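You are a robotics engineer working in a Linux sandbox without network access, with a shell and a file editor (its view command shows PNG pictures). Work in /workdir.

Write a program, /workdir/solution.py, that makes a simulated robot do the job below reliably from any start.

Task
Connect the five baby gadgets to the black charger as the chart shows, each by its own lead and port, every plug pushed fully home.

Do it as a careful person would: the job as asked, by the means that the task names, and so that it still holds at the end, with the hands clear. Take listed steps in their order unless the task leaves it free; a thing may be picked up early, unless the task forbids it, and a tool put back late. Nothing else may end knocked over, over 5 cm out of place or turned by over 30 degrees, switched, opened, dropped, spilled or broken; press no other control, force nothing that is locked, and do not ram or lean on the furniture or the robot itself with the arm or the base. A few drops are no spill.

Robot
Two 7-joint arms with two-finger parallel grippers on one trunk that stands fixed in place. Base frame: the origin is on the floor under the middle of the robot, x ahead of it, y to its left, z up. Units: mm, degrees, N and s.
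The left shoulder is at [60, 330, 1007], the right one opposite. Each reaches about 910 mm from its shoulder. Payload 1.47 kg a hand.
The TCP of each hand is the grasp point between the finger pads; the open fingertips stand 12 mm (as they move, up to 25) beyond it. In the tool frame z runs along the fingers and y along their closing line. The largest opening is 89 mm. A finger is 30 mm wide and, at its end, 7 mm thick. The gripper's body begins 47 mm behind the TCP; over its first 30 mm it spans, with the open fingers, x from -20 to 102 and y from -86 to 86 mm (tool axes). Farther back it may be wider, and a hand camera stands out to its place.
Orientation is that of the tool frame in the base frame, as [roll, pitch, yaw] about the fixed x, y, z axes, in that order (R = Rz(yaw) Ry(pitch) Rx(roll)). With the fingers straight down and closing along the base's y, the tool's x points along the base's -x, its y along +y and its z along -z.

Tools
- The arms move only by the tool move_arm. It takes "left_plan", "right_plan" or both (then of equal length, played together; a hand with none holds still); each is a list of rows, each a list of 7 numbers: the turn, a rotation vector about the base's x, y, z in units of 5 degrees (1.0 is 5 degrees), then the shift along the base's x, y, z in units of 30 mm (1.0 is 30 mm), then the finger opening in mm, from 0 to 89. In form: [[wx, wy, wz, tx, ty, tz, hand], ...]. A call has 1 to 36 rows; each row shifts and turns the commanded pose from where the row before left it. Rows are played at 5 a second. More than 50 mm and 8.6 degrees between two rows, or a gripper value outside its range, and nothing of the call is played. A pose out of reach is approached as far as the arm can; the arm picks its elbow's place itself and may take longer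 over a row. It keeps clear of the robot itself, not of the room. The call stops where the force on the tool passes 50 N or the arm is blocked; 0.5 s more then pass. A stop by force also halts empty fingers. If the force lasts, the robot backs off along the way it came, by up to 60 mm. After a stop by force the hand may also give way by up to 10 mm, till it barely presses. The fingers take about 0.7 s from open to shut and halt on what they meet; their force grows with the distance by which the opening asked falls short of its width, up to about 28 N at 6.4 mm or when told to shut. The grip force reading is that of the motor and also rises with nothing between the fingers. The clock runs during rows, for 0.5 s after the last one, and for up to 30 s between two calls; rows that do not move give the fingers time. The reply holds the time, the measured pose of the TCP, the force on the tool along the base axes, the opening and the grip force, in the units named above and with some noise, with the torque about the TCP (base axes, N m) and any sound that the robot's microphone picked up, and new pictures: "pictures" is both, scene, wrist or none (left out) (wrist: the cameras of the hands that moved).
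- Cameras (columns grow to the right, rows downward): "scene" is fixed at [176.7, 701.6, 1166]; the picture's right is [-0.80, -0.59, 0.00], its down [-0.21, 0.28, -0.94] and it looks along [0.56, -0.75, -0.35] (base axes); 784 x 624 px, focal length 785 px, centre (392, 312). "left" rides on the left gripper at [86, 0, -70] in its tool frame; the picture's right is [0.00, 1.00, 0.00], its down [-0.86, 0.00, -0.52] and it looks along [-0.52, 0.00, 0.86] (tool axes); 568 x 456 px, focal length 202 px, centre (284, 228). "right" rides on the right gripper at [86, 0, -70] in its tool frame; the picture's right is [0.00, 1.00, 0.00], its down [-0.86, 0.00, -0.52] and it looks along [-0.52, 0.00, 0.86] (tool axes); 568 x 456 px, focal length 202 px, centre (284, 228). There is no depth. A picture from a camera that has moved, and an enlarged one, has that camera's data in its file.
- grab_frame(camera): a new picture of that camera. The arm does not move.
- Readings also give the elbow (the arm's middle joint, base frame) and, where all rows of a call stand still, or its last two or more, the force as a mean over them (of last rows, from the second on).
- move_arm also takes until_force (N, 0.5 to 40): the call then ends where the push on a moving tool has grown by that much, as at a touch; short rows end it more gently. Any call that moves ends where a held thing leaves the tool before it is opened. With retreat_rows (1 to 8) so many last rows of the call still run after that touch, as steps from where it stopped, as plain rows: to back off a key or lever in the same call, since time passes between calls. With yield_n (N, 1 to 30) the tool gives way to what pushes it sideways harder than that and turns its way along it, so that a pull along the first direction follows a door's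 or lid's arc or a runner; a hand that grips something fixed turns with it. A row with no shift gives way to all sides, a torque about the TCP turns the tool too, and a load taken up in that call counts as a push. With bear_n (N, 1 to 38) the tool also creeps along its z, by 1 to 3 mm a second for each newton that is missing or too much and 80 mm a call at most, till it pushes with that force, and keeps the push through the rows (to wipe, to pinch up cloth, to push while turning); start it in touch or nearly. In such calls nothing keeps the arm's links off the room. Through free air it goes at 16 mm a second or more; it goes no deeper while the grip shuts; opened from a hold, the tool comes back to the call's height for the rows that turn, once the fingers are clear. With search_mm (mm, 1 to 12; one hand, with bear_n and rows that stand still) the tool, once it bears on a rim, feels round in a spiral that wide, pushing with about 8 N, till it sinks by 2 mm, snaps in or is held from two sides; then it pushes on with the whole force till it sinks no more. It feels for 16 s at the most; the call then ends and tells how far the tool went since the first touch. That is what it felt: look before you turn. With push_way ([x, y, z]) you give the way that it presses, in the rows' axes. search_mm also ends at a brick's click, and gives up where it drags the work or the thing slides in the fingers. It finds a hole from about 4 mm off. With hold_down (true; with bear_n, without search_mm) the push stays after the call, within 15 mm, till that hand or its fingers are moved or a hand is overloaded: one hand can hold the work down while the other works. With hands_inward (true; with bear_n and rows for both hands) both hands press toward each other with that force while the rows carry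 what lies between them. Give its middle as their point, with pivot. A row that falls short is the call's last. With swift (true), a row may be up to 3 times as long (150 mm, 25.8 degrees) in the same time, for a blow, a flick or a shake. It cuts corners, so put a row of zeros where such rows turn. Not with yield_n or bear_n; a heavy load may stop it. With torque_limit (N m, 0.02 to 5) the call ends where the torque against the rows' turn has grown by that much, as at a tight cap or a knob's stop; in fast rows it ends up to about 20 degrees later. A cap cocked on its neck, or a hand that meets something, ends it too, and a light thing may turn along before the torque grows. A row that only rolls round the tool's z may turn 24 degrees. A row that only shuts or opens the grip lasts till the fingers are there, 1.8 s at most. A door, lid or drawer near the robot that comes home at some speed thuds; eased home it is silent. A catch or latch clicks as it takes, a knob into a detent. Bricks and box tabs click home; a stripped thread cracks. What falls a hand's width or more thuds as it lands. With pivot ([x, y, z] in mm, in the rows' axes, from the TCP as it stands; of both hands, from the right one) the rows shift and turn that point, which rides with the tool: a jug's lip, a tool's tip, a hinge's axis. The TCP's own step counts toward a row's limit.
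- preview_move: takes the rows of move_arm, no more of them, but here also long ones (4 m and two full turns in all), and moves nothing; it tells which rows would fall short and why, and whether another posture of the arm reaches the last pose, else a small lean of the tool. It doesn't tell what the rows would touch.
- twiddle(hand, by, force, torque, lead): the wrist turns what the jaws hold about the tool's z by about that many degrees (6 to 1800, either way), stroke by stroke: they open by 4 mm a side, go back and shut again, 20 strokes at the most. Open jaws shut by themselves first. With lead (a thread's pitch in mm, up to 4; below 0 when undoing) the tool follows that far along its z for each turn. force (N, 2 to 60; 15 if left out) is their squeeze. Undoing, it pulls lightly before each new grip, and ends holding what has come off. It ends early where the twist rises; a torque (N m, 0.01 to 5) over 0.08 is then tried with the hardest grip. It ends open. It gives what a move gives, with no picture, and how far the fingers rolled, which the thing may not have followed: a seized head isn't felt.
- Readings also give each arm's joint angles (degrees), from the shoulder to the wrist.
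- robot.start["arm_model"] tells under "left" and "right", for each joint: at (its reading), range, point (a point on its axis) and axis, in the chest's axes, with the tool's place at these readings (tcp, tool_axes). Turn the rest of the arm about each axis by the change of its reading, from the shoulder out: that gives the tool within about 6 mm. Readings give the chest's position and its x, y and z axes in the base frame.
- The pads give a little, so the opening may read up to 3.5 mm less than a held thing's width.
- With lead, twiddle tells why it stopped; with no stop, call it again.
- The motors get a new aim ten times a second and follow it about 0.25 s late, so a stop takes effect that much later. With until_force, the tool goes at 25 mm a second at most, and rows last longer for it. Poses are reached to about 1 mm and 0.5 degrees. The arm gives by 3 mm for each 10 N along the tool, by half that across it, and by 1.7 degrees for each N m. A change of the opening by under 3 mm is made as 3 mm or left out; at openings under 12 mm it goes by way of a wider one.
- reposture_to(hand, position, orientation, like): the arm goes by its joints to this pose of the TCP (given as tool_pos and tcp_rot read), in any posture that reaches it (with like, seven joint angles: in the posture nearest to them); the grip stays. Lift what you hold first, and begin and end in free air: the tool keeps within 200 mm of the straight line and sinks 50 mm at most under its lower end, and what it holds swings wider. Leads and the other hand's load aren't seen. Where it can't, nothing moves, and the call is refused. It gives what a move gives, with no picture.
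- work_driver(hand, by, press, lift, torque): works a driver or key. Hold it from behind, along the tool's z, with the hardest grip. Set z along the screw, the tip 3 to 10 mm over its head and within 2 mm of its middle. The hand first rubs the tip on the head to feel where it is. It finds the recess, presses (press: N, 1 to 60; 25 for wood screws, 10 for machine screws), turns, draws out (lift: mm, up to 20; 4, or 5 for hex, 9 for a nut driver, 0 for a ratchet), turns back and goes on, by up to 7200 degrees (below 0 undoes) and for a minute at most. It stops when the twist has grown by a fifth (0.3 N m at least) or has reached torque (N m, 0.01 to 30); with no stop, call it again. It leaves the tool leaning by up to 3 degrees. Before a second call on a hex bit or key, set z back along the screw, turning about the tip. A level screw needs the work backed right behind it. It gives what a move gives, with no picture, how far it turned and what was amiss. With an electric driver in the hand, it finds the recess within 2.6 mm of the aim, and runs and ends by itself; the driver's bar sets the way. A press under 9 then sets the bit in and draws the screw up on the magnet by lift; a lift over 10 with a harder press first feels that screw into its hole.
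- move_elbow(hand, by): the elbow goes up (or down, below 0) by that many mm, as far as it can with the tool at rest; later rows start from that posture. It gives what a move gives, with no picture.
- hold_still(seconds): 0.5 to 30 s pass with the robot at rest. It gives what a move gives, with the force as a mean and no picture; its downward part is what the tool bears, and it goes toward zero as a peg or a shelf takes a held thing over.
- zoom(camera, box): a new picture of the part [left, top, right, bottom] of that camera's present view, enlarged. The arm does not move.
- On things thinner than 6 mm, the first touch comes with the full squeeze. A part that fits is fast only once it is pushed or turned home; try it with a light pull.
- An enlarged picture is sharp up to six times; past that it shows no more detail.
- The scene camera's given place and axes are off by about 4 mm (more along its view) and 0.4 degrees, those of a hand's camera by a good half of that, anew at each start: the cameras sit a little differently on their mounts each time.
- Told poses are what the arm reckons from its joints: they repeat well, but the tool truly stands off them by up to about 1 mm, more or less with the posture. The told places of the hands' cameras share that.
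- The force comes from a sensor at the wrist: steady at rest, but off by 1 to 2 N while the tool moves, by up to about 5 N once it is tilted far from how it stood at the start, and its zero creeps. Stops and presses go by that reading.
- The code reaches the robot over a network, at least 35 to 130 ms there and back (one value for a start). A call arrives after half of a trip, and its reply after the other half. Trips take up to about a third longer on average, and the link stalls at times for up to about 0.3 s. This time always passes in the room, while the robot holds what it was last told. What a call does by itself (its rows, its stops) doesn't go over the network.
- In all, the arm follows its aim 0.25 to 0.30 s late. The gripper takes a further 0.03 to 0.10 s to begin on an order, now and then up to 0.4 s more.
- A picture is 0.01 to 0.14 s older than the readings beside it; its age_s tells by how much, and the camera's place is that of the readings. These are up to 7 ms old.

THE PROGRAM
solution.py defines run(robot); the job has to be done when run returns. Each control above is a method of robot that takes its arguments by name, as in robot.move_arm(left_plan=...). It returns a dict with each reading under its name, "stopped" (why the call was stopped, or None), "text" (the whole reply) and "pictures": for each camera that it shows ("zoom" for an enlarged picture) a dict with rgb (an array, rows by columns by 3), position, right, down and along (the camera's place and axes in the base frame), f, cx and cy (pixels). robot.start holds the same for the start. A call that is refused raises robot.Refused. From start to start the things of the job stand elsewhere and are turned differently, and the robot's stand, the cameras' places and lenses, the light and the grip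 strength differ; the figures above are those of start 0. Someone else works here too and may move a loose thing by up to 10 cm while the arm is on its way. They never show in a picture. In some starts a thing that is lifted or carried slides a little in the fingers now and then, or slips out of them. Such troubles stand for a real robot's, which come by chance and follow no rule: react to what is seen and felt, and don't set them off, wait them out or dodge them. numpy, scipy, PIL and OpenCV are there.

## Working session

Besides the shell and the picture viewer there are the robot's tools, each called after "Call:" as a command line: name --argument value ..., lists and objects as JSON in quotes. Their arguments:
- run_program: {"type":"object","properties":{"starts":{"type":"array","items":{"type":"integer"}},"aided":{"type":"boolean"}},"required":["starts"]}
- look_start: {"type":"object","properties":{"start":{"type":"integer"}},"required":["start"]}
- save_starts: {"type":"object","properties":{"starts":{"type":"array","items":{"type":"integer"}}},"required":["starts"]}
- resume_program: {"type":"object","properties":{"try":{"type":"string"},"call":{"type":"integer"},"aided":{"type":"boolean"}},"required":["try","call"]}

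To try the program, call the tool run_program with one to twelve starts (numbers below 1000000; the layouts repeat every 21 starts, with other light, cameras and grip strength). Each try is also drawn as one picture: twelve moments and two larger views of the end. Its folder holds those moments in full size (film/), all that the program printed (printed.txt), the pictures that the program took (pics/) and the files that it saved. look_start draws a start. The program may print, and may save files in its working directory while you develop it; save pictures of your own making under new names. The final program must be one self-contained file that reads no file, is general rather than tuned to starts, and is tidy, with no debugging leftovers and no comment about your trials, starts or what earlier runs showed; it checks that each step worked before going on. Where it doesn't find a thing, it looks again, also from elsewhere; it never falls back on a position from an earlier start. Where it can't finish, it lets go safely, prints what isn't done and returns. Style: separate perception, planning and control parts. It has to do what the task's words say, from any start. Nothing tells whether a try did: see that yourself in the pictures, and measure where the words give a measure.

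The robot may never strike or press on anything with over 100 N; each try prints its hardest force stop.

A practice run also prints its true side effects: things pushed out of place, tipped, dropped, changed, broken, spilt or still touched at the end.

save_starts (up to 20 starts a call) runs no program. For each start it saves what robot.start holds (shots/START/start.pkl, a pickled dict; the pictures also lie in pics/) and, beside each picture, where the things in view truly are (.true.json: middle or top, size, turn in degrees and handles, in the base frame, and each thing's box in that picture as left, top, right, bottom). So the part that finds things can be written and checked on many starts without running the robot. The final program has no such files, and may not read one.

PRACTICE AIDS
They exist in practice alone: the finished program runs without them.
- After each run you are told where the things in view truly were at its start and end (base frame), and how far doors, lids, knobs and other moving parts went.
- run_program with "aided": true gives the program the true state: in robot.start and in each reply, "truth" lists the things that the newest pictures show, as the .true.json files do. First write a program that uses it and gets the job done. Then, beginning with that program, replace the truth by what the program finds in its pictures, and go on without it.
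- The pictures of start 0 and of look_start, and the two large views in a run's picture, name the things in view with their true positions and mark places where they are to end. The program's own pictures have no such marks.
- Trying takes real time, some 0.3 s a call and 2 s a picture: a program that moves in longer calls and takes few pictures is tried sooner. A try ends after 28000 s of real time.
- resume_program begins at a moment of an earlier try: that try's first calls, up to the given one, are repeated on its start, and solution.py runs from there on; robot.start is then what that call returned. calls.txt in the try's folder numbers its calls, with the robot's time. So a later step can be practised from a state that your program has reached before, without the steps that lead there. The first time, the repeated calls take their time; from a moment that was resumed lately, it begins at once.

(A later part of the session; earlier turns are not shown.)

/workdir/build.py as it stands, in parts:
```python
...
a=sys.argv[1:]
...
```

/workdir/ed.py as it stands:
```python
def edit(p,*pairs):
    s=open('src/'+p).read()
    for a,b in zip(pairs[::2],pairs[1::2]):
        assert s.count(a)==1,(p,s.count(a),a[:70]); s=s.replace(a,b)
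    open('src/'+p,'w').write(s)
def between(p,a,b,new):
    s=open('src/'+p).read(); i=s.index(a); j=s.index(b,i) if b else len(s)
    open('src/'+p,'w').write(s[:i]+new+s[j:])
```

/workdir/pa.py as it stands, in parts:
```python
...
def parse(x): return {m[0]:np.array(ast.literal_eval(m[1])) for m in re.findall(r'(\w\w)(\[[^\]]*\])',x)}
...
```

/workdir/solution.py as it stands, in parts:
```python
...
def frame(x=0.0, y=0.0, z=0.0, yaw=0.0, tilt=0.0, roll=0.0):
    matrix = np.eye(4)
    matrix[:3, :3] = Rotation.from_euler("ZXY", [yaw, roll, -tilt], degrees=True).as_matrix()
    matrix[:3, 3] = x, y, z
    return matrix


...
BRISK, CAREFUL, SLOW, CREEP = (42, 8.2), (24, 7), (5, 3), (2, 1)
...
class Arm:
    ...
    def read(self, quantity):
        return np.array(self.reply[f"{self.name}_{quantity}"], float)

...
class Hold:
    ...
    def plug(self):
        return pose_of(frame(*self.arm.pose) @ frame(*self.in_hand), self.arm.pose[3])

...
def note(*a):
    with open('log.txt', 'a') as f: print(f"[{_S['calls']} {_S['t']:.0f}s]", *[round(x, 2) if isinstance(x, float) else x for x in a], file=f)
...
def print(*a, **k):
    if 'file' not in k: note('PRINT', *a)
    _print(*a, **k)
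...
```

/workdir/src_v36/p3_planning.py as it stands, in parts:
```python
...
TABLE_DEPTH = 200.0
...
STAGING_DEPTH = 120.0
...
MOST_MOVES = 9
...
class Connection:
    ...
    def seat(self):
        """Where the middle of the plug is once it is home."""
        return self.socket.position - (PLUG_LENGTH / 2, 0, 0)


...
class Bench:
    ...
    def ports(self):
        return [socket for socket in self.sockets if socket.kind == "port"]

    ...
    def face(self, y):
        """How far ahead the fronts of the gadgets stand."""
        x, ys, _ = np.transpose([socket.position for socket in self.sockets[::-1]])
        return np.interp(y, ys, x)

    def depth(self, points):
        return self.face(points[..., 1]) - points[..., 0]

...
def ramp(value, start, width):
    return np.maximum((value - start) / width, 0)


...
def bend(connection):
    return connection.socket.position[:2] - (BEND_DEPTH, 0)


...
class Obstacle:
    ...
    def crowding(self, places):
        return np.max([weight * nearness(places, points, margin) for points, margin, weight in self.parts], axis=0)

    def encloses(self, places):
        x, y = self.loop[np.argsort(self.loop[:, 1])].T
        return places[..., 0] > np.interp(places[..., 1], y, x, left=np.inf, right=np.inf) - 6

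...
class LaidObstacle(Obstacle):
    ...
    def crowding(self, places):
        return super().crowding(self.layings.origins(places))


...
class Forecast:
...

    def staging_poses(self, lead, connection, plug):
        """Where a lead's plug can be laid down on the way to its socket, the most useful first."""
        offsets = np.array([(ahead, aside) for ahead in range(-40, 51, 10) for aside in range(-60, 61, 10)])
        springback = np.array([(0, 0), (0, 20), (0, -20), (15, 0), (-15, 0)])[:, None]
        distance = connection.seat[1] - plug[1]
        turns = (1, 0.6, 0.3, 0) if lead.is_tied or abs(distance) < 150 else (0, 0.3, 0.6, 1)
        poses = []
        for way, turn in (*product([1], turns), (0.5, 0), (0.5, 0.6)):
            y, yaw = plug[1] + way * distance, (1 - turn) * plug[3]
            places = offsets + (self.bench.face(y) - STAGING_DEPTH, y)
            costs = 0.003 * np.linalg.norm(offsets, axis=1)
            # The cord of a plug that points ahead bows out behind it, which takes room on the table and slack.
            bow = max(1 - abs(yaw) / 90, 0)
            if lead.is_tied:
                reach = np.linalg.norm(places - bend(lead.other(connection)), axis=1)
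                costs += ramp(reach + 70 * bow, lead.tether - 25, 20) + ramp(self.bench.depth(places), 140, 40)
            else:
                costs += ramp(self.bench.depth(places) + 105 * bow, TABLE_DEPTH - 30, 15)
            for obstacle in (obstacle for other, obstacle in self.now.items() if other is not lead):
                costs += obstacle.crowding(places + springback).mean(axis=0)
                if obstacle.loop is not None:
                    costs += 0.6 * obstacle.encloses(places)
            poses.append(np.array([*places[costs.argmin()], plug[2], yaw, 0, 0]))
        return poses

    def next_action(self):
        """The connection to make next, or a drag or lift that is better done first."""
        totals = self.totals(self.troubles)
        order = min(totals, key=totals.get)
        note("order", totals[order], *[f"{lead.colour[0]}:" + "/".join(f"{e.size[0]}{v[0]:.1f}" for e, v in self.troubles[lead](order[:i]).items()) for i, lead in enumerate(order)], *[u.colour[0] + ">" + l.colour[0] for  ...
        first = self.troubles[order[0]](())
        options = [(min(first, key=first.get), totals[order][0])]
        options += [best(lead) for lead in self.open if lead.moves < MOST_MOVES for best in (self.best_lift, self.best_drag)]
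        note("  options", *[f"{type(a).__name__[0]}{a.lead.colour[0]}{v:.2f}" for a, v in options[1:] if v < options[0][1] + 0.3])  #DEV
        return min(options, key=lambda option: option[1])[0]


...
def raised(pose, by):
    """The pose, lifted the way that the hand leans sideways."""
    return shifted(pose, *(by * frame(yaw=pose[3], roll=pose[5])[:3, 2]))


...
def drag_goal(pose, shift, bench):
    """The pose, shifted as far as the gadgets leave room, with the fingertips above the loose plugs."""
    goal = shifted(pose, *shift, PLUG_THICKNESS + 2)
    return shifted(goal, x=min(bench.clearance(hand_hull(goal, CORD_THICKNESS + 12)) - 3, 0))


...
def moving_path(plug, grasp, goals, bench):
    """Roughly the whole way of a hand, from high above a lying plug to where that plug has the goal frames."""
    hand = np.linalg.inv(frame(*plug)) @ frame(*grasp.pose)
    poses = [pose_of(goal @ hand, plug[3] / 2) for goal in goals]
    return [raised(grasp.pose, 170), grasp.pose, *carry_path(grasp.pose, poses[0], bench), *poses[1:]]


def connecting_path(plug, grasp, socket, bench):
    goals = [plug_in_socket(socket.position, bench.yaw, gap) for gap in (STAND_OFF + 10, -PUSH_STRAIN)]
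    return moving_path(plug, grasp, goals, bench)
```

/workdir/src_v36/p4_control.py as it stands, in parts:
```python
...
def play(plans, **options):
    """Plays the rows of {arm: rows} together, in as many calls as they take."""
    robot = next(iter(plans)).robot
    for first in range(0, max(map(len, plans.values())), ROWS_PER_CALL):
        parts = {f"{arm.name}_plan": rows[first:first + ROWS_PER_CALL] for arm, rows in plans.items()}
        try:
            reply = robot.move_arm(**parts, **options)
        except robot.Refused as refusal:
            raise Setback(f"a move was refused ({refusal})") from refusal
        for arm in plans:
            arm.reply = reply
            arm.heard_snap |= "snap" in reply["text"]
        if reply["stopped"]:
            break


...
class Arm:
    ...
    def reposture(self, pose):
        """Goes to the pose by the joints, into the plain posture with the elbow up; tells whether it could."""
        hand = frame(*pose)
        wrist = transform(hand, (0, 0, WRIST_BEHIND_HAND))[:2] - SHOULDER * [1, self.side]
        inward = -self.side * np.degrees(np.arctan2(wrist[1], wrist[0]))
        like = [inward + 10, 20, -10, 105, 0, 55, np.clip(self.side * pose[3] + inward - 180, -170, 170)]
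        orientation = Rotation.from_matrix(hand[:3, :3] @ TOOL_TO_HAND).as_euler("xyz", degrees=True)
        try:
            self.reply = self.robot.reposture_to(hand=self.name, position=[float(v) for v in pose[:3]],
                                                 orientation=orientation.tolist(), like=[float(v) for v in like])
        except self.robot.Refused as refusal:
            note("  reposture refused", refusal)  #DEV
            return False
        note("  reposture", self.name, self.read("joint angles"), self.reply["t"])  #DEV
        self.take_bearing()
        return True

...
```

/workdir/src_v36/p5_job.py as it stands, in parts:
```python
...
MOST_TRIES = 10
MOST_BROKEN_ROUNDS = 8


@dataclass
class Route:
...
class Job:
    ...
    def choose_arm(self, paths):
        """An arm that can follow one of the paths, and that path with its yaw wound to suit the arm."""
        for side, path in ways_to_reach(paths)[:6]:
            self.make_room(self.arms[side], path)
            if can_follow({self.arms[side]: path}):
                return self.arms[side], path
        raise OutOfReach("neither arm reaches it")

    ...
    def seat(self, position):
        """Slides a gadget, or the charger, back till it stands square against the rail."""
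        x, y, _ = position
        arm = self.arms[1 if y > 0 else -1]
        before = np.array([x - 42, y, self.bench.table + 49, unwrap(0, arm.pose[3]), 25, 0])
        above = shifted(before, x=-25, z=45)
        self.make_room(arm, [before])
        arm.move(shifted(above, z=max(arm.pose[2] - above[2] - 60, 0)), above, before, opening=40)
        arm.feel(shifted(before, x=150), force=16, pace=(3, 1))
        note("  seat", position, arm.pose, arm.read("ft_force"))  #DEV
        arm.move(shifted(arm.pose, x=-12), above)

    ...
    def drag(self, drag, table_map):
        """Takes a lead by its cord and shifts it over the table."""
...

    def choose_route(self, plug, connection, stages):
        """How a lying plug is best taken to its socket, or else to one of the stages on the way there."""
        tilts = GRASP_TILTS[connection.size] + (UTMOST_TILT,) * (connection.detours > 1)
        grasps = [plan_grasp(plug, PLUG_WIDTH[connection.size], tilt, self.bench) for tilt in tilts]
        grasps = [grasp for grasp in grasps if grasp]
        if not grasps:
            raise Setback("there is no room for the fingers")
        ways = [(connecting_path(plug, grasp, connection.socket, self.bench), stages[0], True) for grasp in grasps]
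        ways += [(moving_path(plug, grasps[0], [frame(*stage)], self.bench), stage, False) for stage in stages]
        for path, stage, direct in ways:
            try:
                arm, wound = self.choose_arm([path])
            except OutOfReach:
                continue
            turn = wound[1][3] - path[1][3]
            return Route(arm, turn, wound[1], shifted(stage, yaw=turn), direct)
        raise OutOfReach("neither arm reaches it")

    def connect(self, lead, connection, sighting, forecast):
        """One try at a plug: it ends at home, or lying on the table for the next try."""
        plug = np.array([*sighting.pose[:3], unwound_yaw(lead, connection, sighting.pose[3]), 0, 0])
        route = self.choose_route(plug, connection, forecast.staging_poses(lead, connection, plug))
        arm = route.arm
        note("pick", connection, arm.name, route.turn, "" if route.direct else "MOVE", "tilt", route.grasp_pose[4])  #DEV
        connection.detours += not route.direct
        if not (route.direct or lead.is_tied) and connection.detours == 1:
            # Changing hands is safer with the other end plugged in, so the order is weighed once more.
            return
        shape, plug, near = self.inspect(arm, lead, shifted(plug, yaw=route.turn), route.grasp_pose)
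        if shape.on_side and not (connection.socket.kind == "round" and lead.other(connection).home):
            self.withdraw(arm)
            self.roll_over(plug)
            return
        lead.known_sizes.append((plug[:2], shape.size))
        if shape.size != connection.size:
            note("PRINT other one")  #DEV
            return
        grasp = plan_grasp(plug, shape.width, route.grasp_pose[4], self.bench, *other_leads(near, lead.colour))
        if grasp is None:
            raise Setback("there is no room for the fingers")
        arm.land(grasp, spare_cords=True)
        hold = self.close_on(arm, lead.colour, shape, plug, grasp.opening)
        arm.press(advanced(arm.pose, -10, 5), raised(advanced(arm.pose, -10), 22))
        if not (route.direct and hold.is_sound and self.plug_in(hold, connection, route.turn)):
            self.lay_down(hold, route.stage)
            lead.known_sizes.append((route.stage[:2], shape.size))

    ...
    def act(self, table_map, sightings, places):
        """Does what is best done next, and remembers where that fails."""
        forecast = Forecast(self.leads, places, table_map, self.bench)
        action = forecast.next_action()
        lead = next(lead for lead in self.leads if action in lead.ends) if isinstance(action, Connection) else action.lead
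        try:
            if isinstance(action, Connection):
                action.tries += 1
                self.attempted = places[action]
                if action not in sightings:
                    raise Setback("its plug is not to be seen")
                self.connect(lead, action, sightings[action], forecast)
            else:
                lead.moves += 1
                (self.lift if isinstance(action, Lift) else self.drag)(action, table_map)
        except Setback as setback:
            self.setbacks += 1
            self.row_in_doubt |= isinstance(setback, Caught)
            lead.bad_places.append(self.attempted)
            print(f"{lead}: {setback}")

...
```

View /workdir/v/a.png

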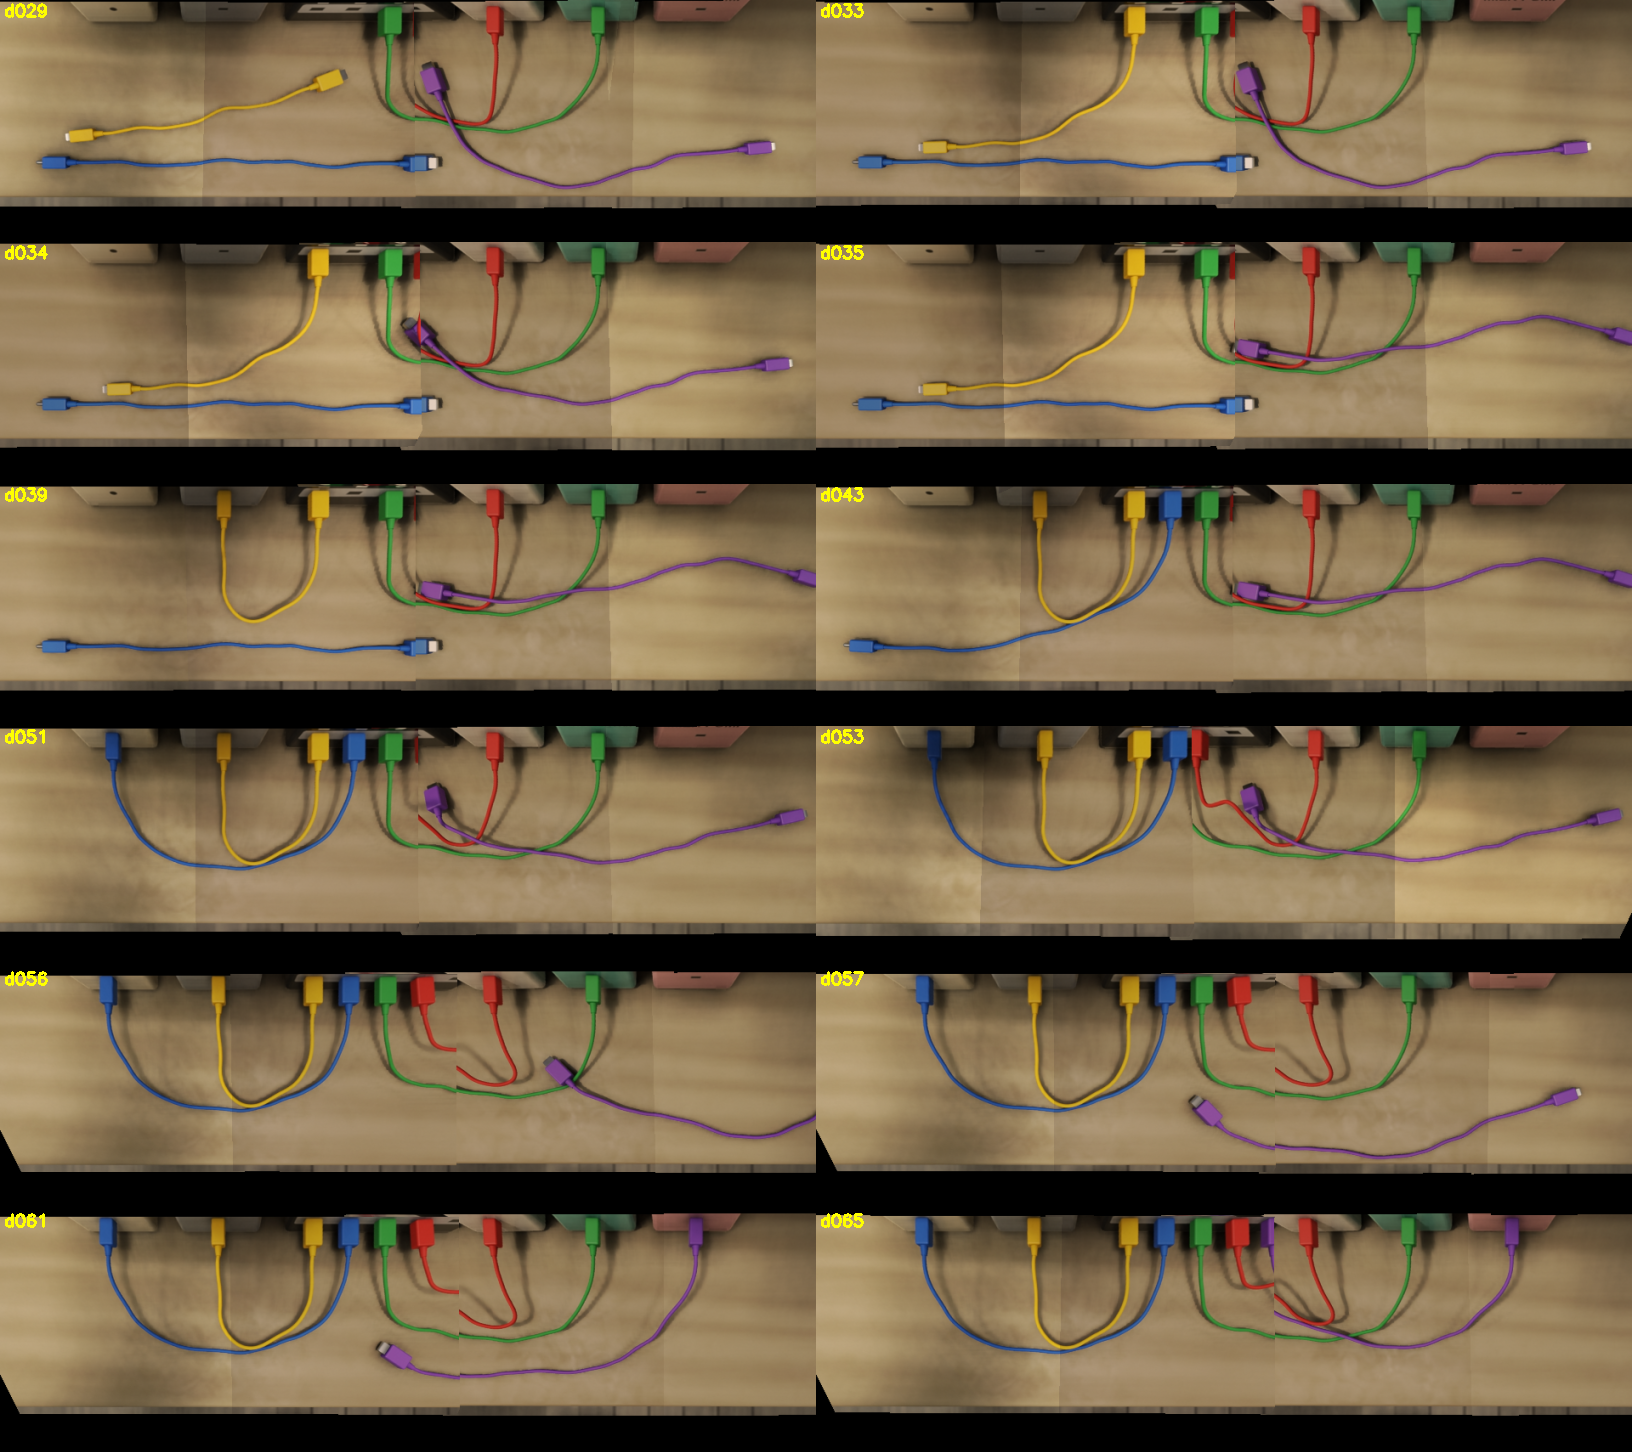

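```bash
cd /workdir && cat > e.py <<'EOF'
from ed import *
between('p3_planning.py','    def staging_poses(','    def next_action(','''    def laying_pose(self, lead, connection, plug, way, turn):
        """A free place to lay a plug down, after these shares of the way and of the turn to its socket."""
        offsets = np.array([(ahead, aside) for ahead in range(-40, 51, 10) for aside in range(-60, 61, 10)])
        springback = np.array([(0, 0), (0, 20), (0, -20), (15, 0), (-15, 0)])[:, None]
        y, yaw = plug[1] + way * (connection.seat[1] - plug[1]), (1 - turn) * plug[3]
        places = offsets + (self.bench.face(y) - STAGING_DEPTH, y)
        costs = 0.003 * np.linalg.norm(offsets, axis=1)
        # The cord of a plug that points ahead bows out behind it, which takes slack and room on the table.
        bow = max(1 - abs(yaw) / 90, 0)
        if lead.is_tied:
            reach = np.linalg.norm(places - bend(lead.other(connection)), axis=1)
            costs += ramp(reach + 70 * bow, lead.tether - 25, 20) + ramp(self.bench.depth(places), 140, 40)
        else:
            costs += ramp(self.bench.depth(places) + 105 * bow, TABLE_DEPTH - 30, 15)
        for obstacle in (obstacle for other, obstacle in self.now.items() if other is not lead):
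            costs += obstacle.crowding(places + springback).mean(axis=0)
            if obstacle.loop is not None:
                costs += 0.6 * obstacle.encloses(places)
        return np.array([*places[costs.argmin()], plug[2], yaw, 0, 0])

    def staging_poses(self, lead, connection, plug):
        """Where a plug can be laid down for the other arm, the most useful first."""
        turns = (1, 0.6, 0.3, 0) if lead.is_tied or abs(connection.seat[1] - plug[1]) < 150 else (0, 0.3, 0.6, 1)
        return [self.laying_pose(lead, connection, plug, way, turn)
                for way, turn in (*product([1], turns), (0.5, 0), (0.5, 0.6))]

    def regripping_pose(self, lead, connection, plug):
        """Where a plug that sits badly in the fingers is laid down: before its socket if its lead is tied,
        else about as it lay."""
        share = float(lead.is_tied)
        return self.laying_pose(lead, connection, plug, share, share)

''')
edit('p5_job.py',
'''    def choose_route(self, plug, connection, stages):
        """How a lying plug is best taken to its socket, or else to one of the stages on the way there."""
''','''    def choose_route(self, lead, connection, plug, forecast):
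        """How a lying plug is best taken to its socket, or else to a stage on the way there."""
''',
'''        ways = [(connecting_path(plug, grasp, connection.socket, self.bench), stages[0], True) for grasp in grasps]
        ways += [(moving_path(plug, grasps[0], [frame(*stage)], self.bench), stage, False) for stage in stages]
''','''        retreat = forecast.regripping_pose(lead, connection, plug)
        ways = [(connecting_path(plug, grasp, connection.socket, self.bench), retreat, True) for grasp in grasps]
        ways += [(moving_path(plug, grasps[0], [frame(*stage)], self.bench), stage, False)
                 for stage in forecast.staging_poses(lead, connection, plug)]
''',
'self.choose_route(plug, connection, forecast.staging_poses(lead, connection, plug))','self.choose_route(lead, connection, plug, forecast)',
'force=16, pace=(3, 1))','force=16, pace=CREEP)')
EOF
python e.py && python build.py final && cp solution.py final_a.py && rm -rf src_v37 && cp -r src src_v37 && python -m pyflakes solution.py 2>&1 | head; awk 'length>120' solution.py | wc -l; awk 'length>124' solution.py | cut -c1-140; grep -n "#" solution.py | grep -v "# ----" | cut -c1-150
python - <<'EOF'
import re,ast
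s=open('/workdir/solution.py').read(); t=ast.parse(s)
names=[n.name for n in ast.walk(t) if isinstance(n,(ast.FunctionDef,ast.ClassDef))]+[x.id for n in t.body if isinstance(n,ast.Assign) for x in ast.walk(n.targets[0]) if isinstance(x,ast.Name)]+[a.asname or a.name for n in t.body if isinstance(n,(ast.Import,ast.ImportFrom)) for a in n.names]
print('unused',[n for n in names if len(re.findall(r'\b'+n+r'\b',s))<2])
print('trace' in s, 'open(' in s)
EOF
```

```text
2169 lines
python3.13: No module named pyflakes
8
        options += [best(lead) for lead in self.open if lead.moves < MOST_MOVES for best in (self.best_lift, self.best_drag)]
19:# Geometry and dimensions
111:# Perception: pictures and outlines
114:# Hue, half width of the hue window, least saturation.
117:# Mixes of red, green and blue that are high on a lead of that colour and low on all around it.
326:# Perception: leads and plugs
501:# Perception: sockets, labels and the chart
566:    # Its height can't have changed: if it seems lower, then the gadget stands nearer.
641:    # The hand cameras ride upside down, so the chart's top row is the picture's lowest.
656:# Planning: what goes where, and in which order
664:# A depth is a distance in front of the row of sockets.
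778:        # The ports move as one; if they seem not to, one has been taken for another.
819:            # A plug that has snapped in takes its gadget along sooner than it comes out.
998:                # A slack cord pushes the loose plug about, and a taut one trails it past the others.
1048:                # A short piece of cord is stiff enough to push its plug along; a long one may bow.
1100:        # The cord of a plug that points ahead bows out behind it, which takes slack and room on the table.
1136:# Planning: grasps and paths
1139:# The hand leans back from the gadgets, which are taller than the charger. More tilt reaches farther but grips less.
1146:# How far the arm aims beyond the plug's seat in a hard push.
1252:    # It is turned farther than needed at first, so that the whole lead turns over with it.
1304:# Control
1307:# The most that a row shifts and turns.
1311:# N for each mm that the arm is held back, along a plug and across it.
1313:# A harder push makes a plug slide in the fingers.
1316:# A harder pull on a cord moves the things that it is wound round or plugged into.
1318:# Aside and up from where a socket seems to be.
1460:            # A call also ends at a pose out of reach, and where empty fingers part from a thing that they touched.
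1688:# The job
1725:    # Moving the hands about
1788:    # Getting to know the table
1904:    # Laying a lead out better
1965:        # The lower finger stays where it is as the hand opens, and is then drawn from under the plug.
1971:    # Making a connection
2070:            # Changing hands is safer with the other end plugged in, so the order is weighed once more.
2090:    # The whole
unused []
False False
```

```bash
cd /workdir && awk 'length>120 {print NR": "$0}' solution.py; python - <<'EOF'
import ast,builtins
s=open('/workdir/solution.py').read(); t=ast.parse(s)
G=set(dir(builtins))|{n.name for n in t.body if isinstance(n,(ast.FunctionDef,ast.ClassDef))}|{x.id for n in t.body if isinstance(n,ast.Assign) for x in ast.walk(n.targets[0]) if isinstance(x,ast.Name)}|{a.asname or a.name for n in t.body if isinstance(n,(ast.Import,ast.ImportFrom)) for a in n.names}
fs=[n for n in t.body if isinstance(n,ast.FunctionDef)]+[m for n in t.body if isinstance(n,ast.ClassDef) for m in n.body if isinstance(m,ast.FunctionDef)]
for f in fs:
    st={x.id for x in ast.walk(f) if isinstance(x,ast.Name) and not isinstance(x.ctx,ast.Load)}|{a.arg for a in ast.walk(f) if isinstance(a,ast.arg)}|{x.name for x in ast.walk(f) if isinstance(x,(ast.FunctionDef,ast.ExceptHandler)) and x is not f and x.name}
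    ld={x.id for x in ast.walk(f) if isinstance(x,ast.Name) and isinstance(x.ctx,ast.Load)}
    if st-ld-{'_','self','cls'}: print('unused',f.name,st-ld-{'_','self','cls'})
    if ld-st-G: print('UNDEFINED',f.name,ld-st-G)
EOF
```

```text
759:         return [socket for socket in self.sockets if np.polyval(self.line, socket.position[1]) - socket.position[0] > 2.5]
1072:             np.arange(70, TABLE_DEPTH - 10, 8), self.bench.middle + np.arange(-360, 361, 20), (0, 3, -3, 7, -7, 12, -12)))
1081:             effort += sum(0.7 * self.now[other].crowding(grip) + 0.5 * self.now[other].crowding(goal) for other in others)
1131:         options += [best(lead) for lead in self.open if lead.moves < MOST_MOVES for best in (self.best_lift, self.best_drag)]
1860:                 things += [bench.ports[index] for index in (2, 1, 3, 0, 4) if bench.ports[index] in self.empty_sockets][:1]
1925:         arm, (_, pose, _) = self.choose_arm([[raised(grasp.pose, 170), grasp.pose, drag_goal(grasp.pose, drag.shift, bench)]
2105:         lead = next(lead for lead in self.leads if action in lead.ends) if isinstance(action, Connection) else action.lead
2162:         undone = [str(end) for end in self.connections if not (end.home and end.snapped)] if self.leads else ["all plugs"]
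unused finger_outline {'eye'}
unused socket_outline {'eye'}
unused can_follow {'refusal'}
unused reposture {'refusal'}
```

```bash
cd /workdir && cat > e.py <<'EOF'
from ed import *
edit('p3_planning.py',
'''        return [socket for socket in self.sockets if np.polyval(self.line, socket.position[1]) - socket.position[0] > 2.5]
''','''        return [socket for socket in self.sockets
                if np.polyval(self.line, socket.position[1]) - socket.position[0] > 2.5]
''',
'''            np.arange(70, TABLE_DEPTH - 10, 8), self.bench.middle + np.arange(-360, 361, 20), (0, 3, -3, 7, -7, 12, -12)))
''','''            np.arange(70, TABLE_DEPTH - 10, 8), self.bench.middle + np.arange(-360, 361, 20),
            (0, 3, -3, 7, -7, 12, -12)))
''',
'''            effort += sum(0.7 * self.now[other].crowding(grip) + 0.5 * self.now[other].crowding(goal) for other in others)
''','''            effort += sum(0.7 * self.now[other].crowding(grip) + 0.5 * self.now[other].crowding(goal)
                          for other in others)
''',
'''        options += [best(lead) for lead in self.open if lead.moves < MOST_MOVES for best in (self.best_lift, self.best_drag)]
''','''        options += [best(lead) for lead in self.open if lead.moves < MOST_MOVES
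                    for best in (self.best_lift, self.best_drag)]
''')
edit('p4_control.py',
'''    except robot.Refused as refusal:
        note("  preview refused", refusal)  #DEV
''','''    except robot.Refused:
        note("  preview refused")  #DEV
''',
'''        except self.robot.Refused as refusal:
            note("  reposture refused", refusal)  #DEV
''','''        except self.robot.Refused:
            note("  reposture refused")  #DEV
''')
edit('p5_job.py',
'''                things += [bench.ports[index] for index in (2, 1, 3, 0, 4) if bench.ports[index] in self.empty_sockets][:1]
''','''                middle_first = [bench.ports[index] for index in (2, 1, 3, 0, 4)]
                things += [port for port in middle_first if port in self.empty_sockets][:1]
''',
'''        arm, (_, pose, _) = self.choose_arm([[raised(grasp.pose, 170), grasp.pose, drag_goal(grasp.pose, drag.shift, bench)]
                                             for grasp in grasps if grasp])
''','''        poses = [grasp.pose for grasp in grasps if grasp]
        arm, (_, pose, _) = self.choose_arm([[raised(pose, 170), pose, drag_goal(pose, drag.shift, bench)]
                                             for pose in poses])
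''',
'''        lead = next(lead for lead in self.leads if action in lead.ends) if isinstance(action, Connection) else action.lead
''','''        lead = next((lead for lead in self.leads if action in lead.ends), None) or action.lead
''',
'''        undone = [str(end) for end in self.connections if not (end.home and end.snapped)] if self.leads else ["all plugs"]
        print("Not pushed home: " + ", ".join(undone) if undone else "All ten plugs are home.")
''','''        undone = [str(end) for end in self.connections if not (end.home and end.snapped)]
        if self.leads and not undone:
            print("All ten plugs are home.")
        else:
            print("Not pushed home: " + (", ".join(undone) or "all plugs"))
''',
'''            except Setback as setback:
                self.setbacks += 1
                print(setback)
''','''            except (Setback, *UNREADABLE_PICTURE) as setback:
                self.setbacks += 1
                if not isinstance(setback, Setback): note(_tb.format_exc())  #DEV
                print(setback)
''',
'''MOST_BROKEN_ROUNDS = 8
''','''MOST_BROKEN_ROUNDS = 8
# What the perception may raise on a picture that doesn't show the expected things.
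UNREADABLE_PICTURE = (ValueError, IndexError, cv2.error)
''')
EOF
python e.py && python build.py final && awk 'length>120' solution.py | wc -l && cp solution.py final_a.py && rm -rf src_v37 && cp -r src src_v37 && md5sum solution.py && python -c "print([(s,s%21) for s in range(1008,1020)])"
```

```text
2180 lines
0
583a4abf3b3b8dd7963fb8411fb8143a  solution.py
[(1008, 0), (1009, 1), (1010, 2), (1011, 3), (1012, 4), (1013, 5), (1014, 6), (1015, 7), (1016, 8), (1017, 9), (1018, 10), (1019, 11)]
```

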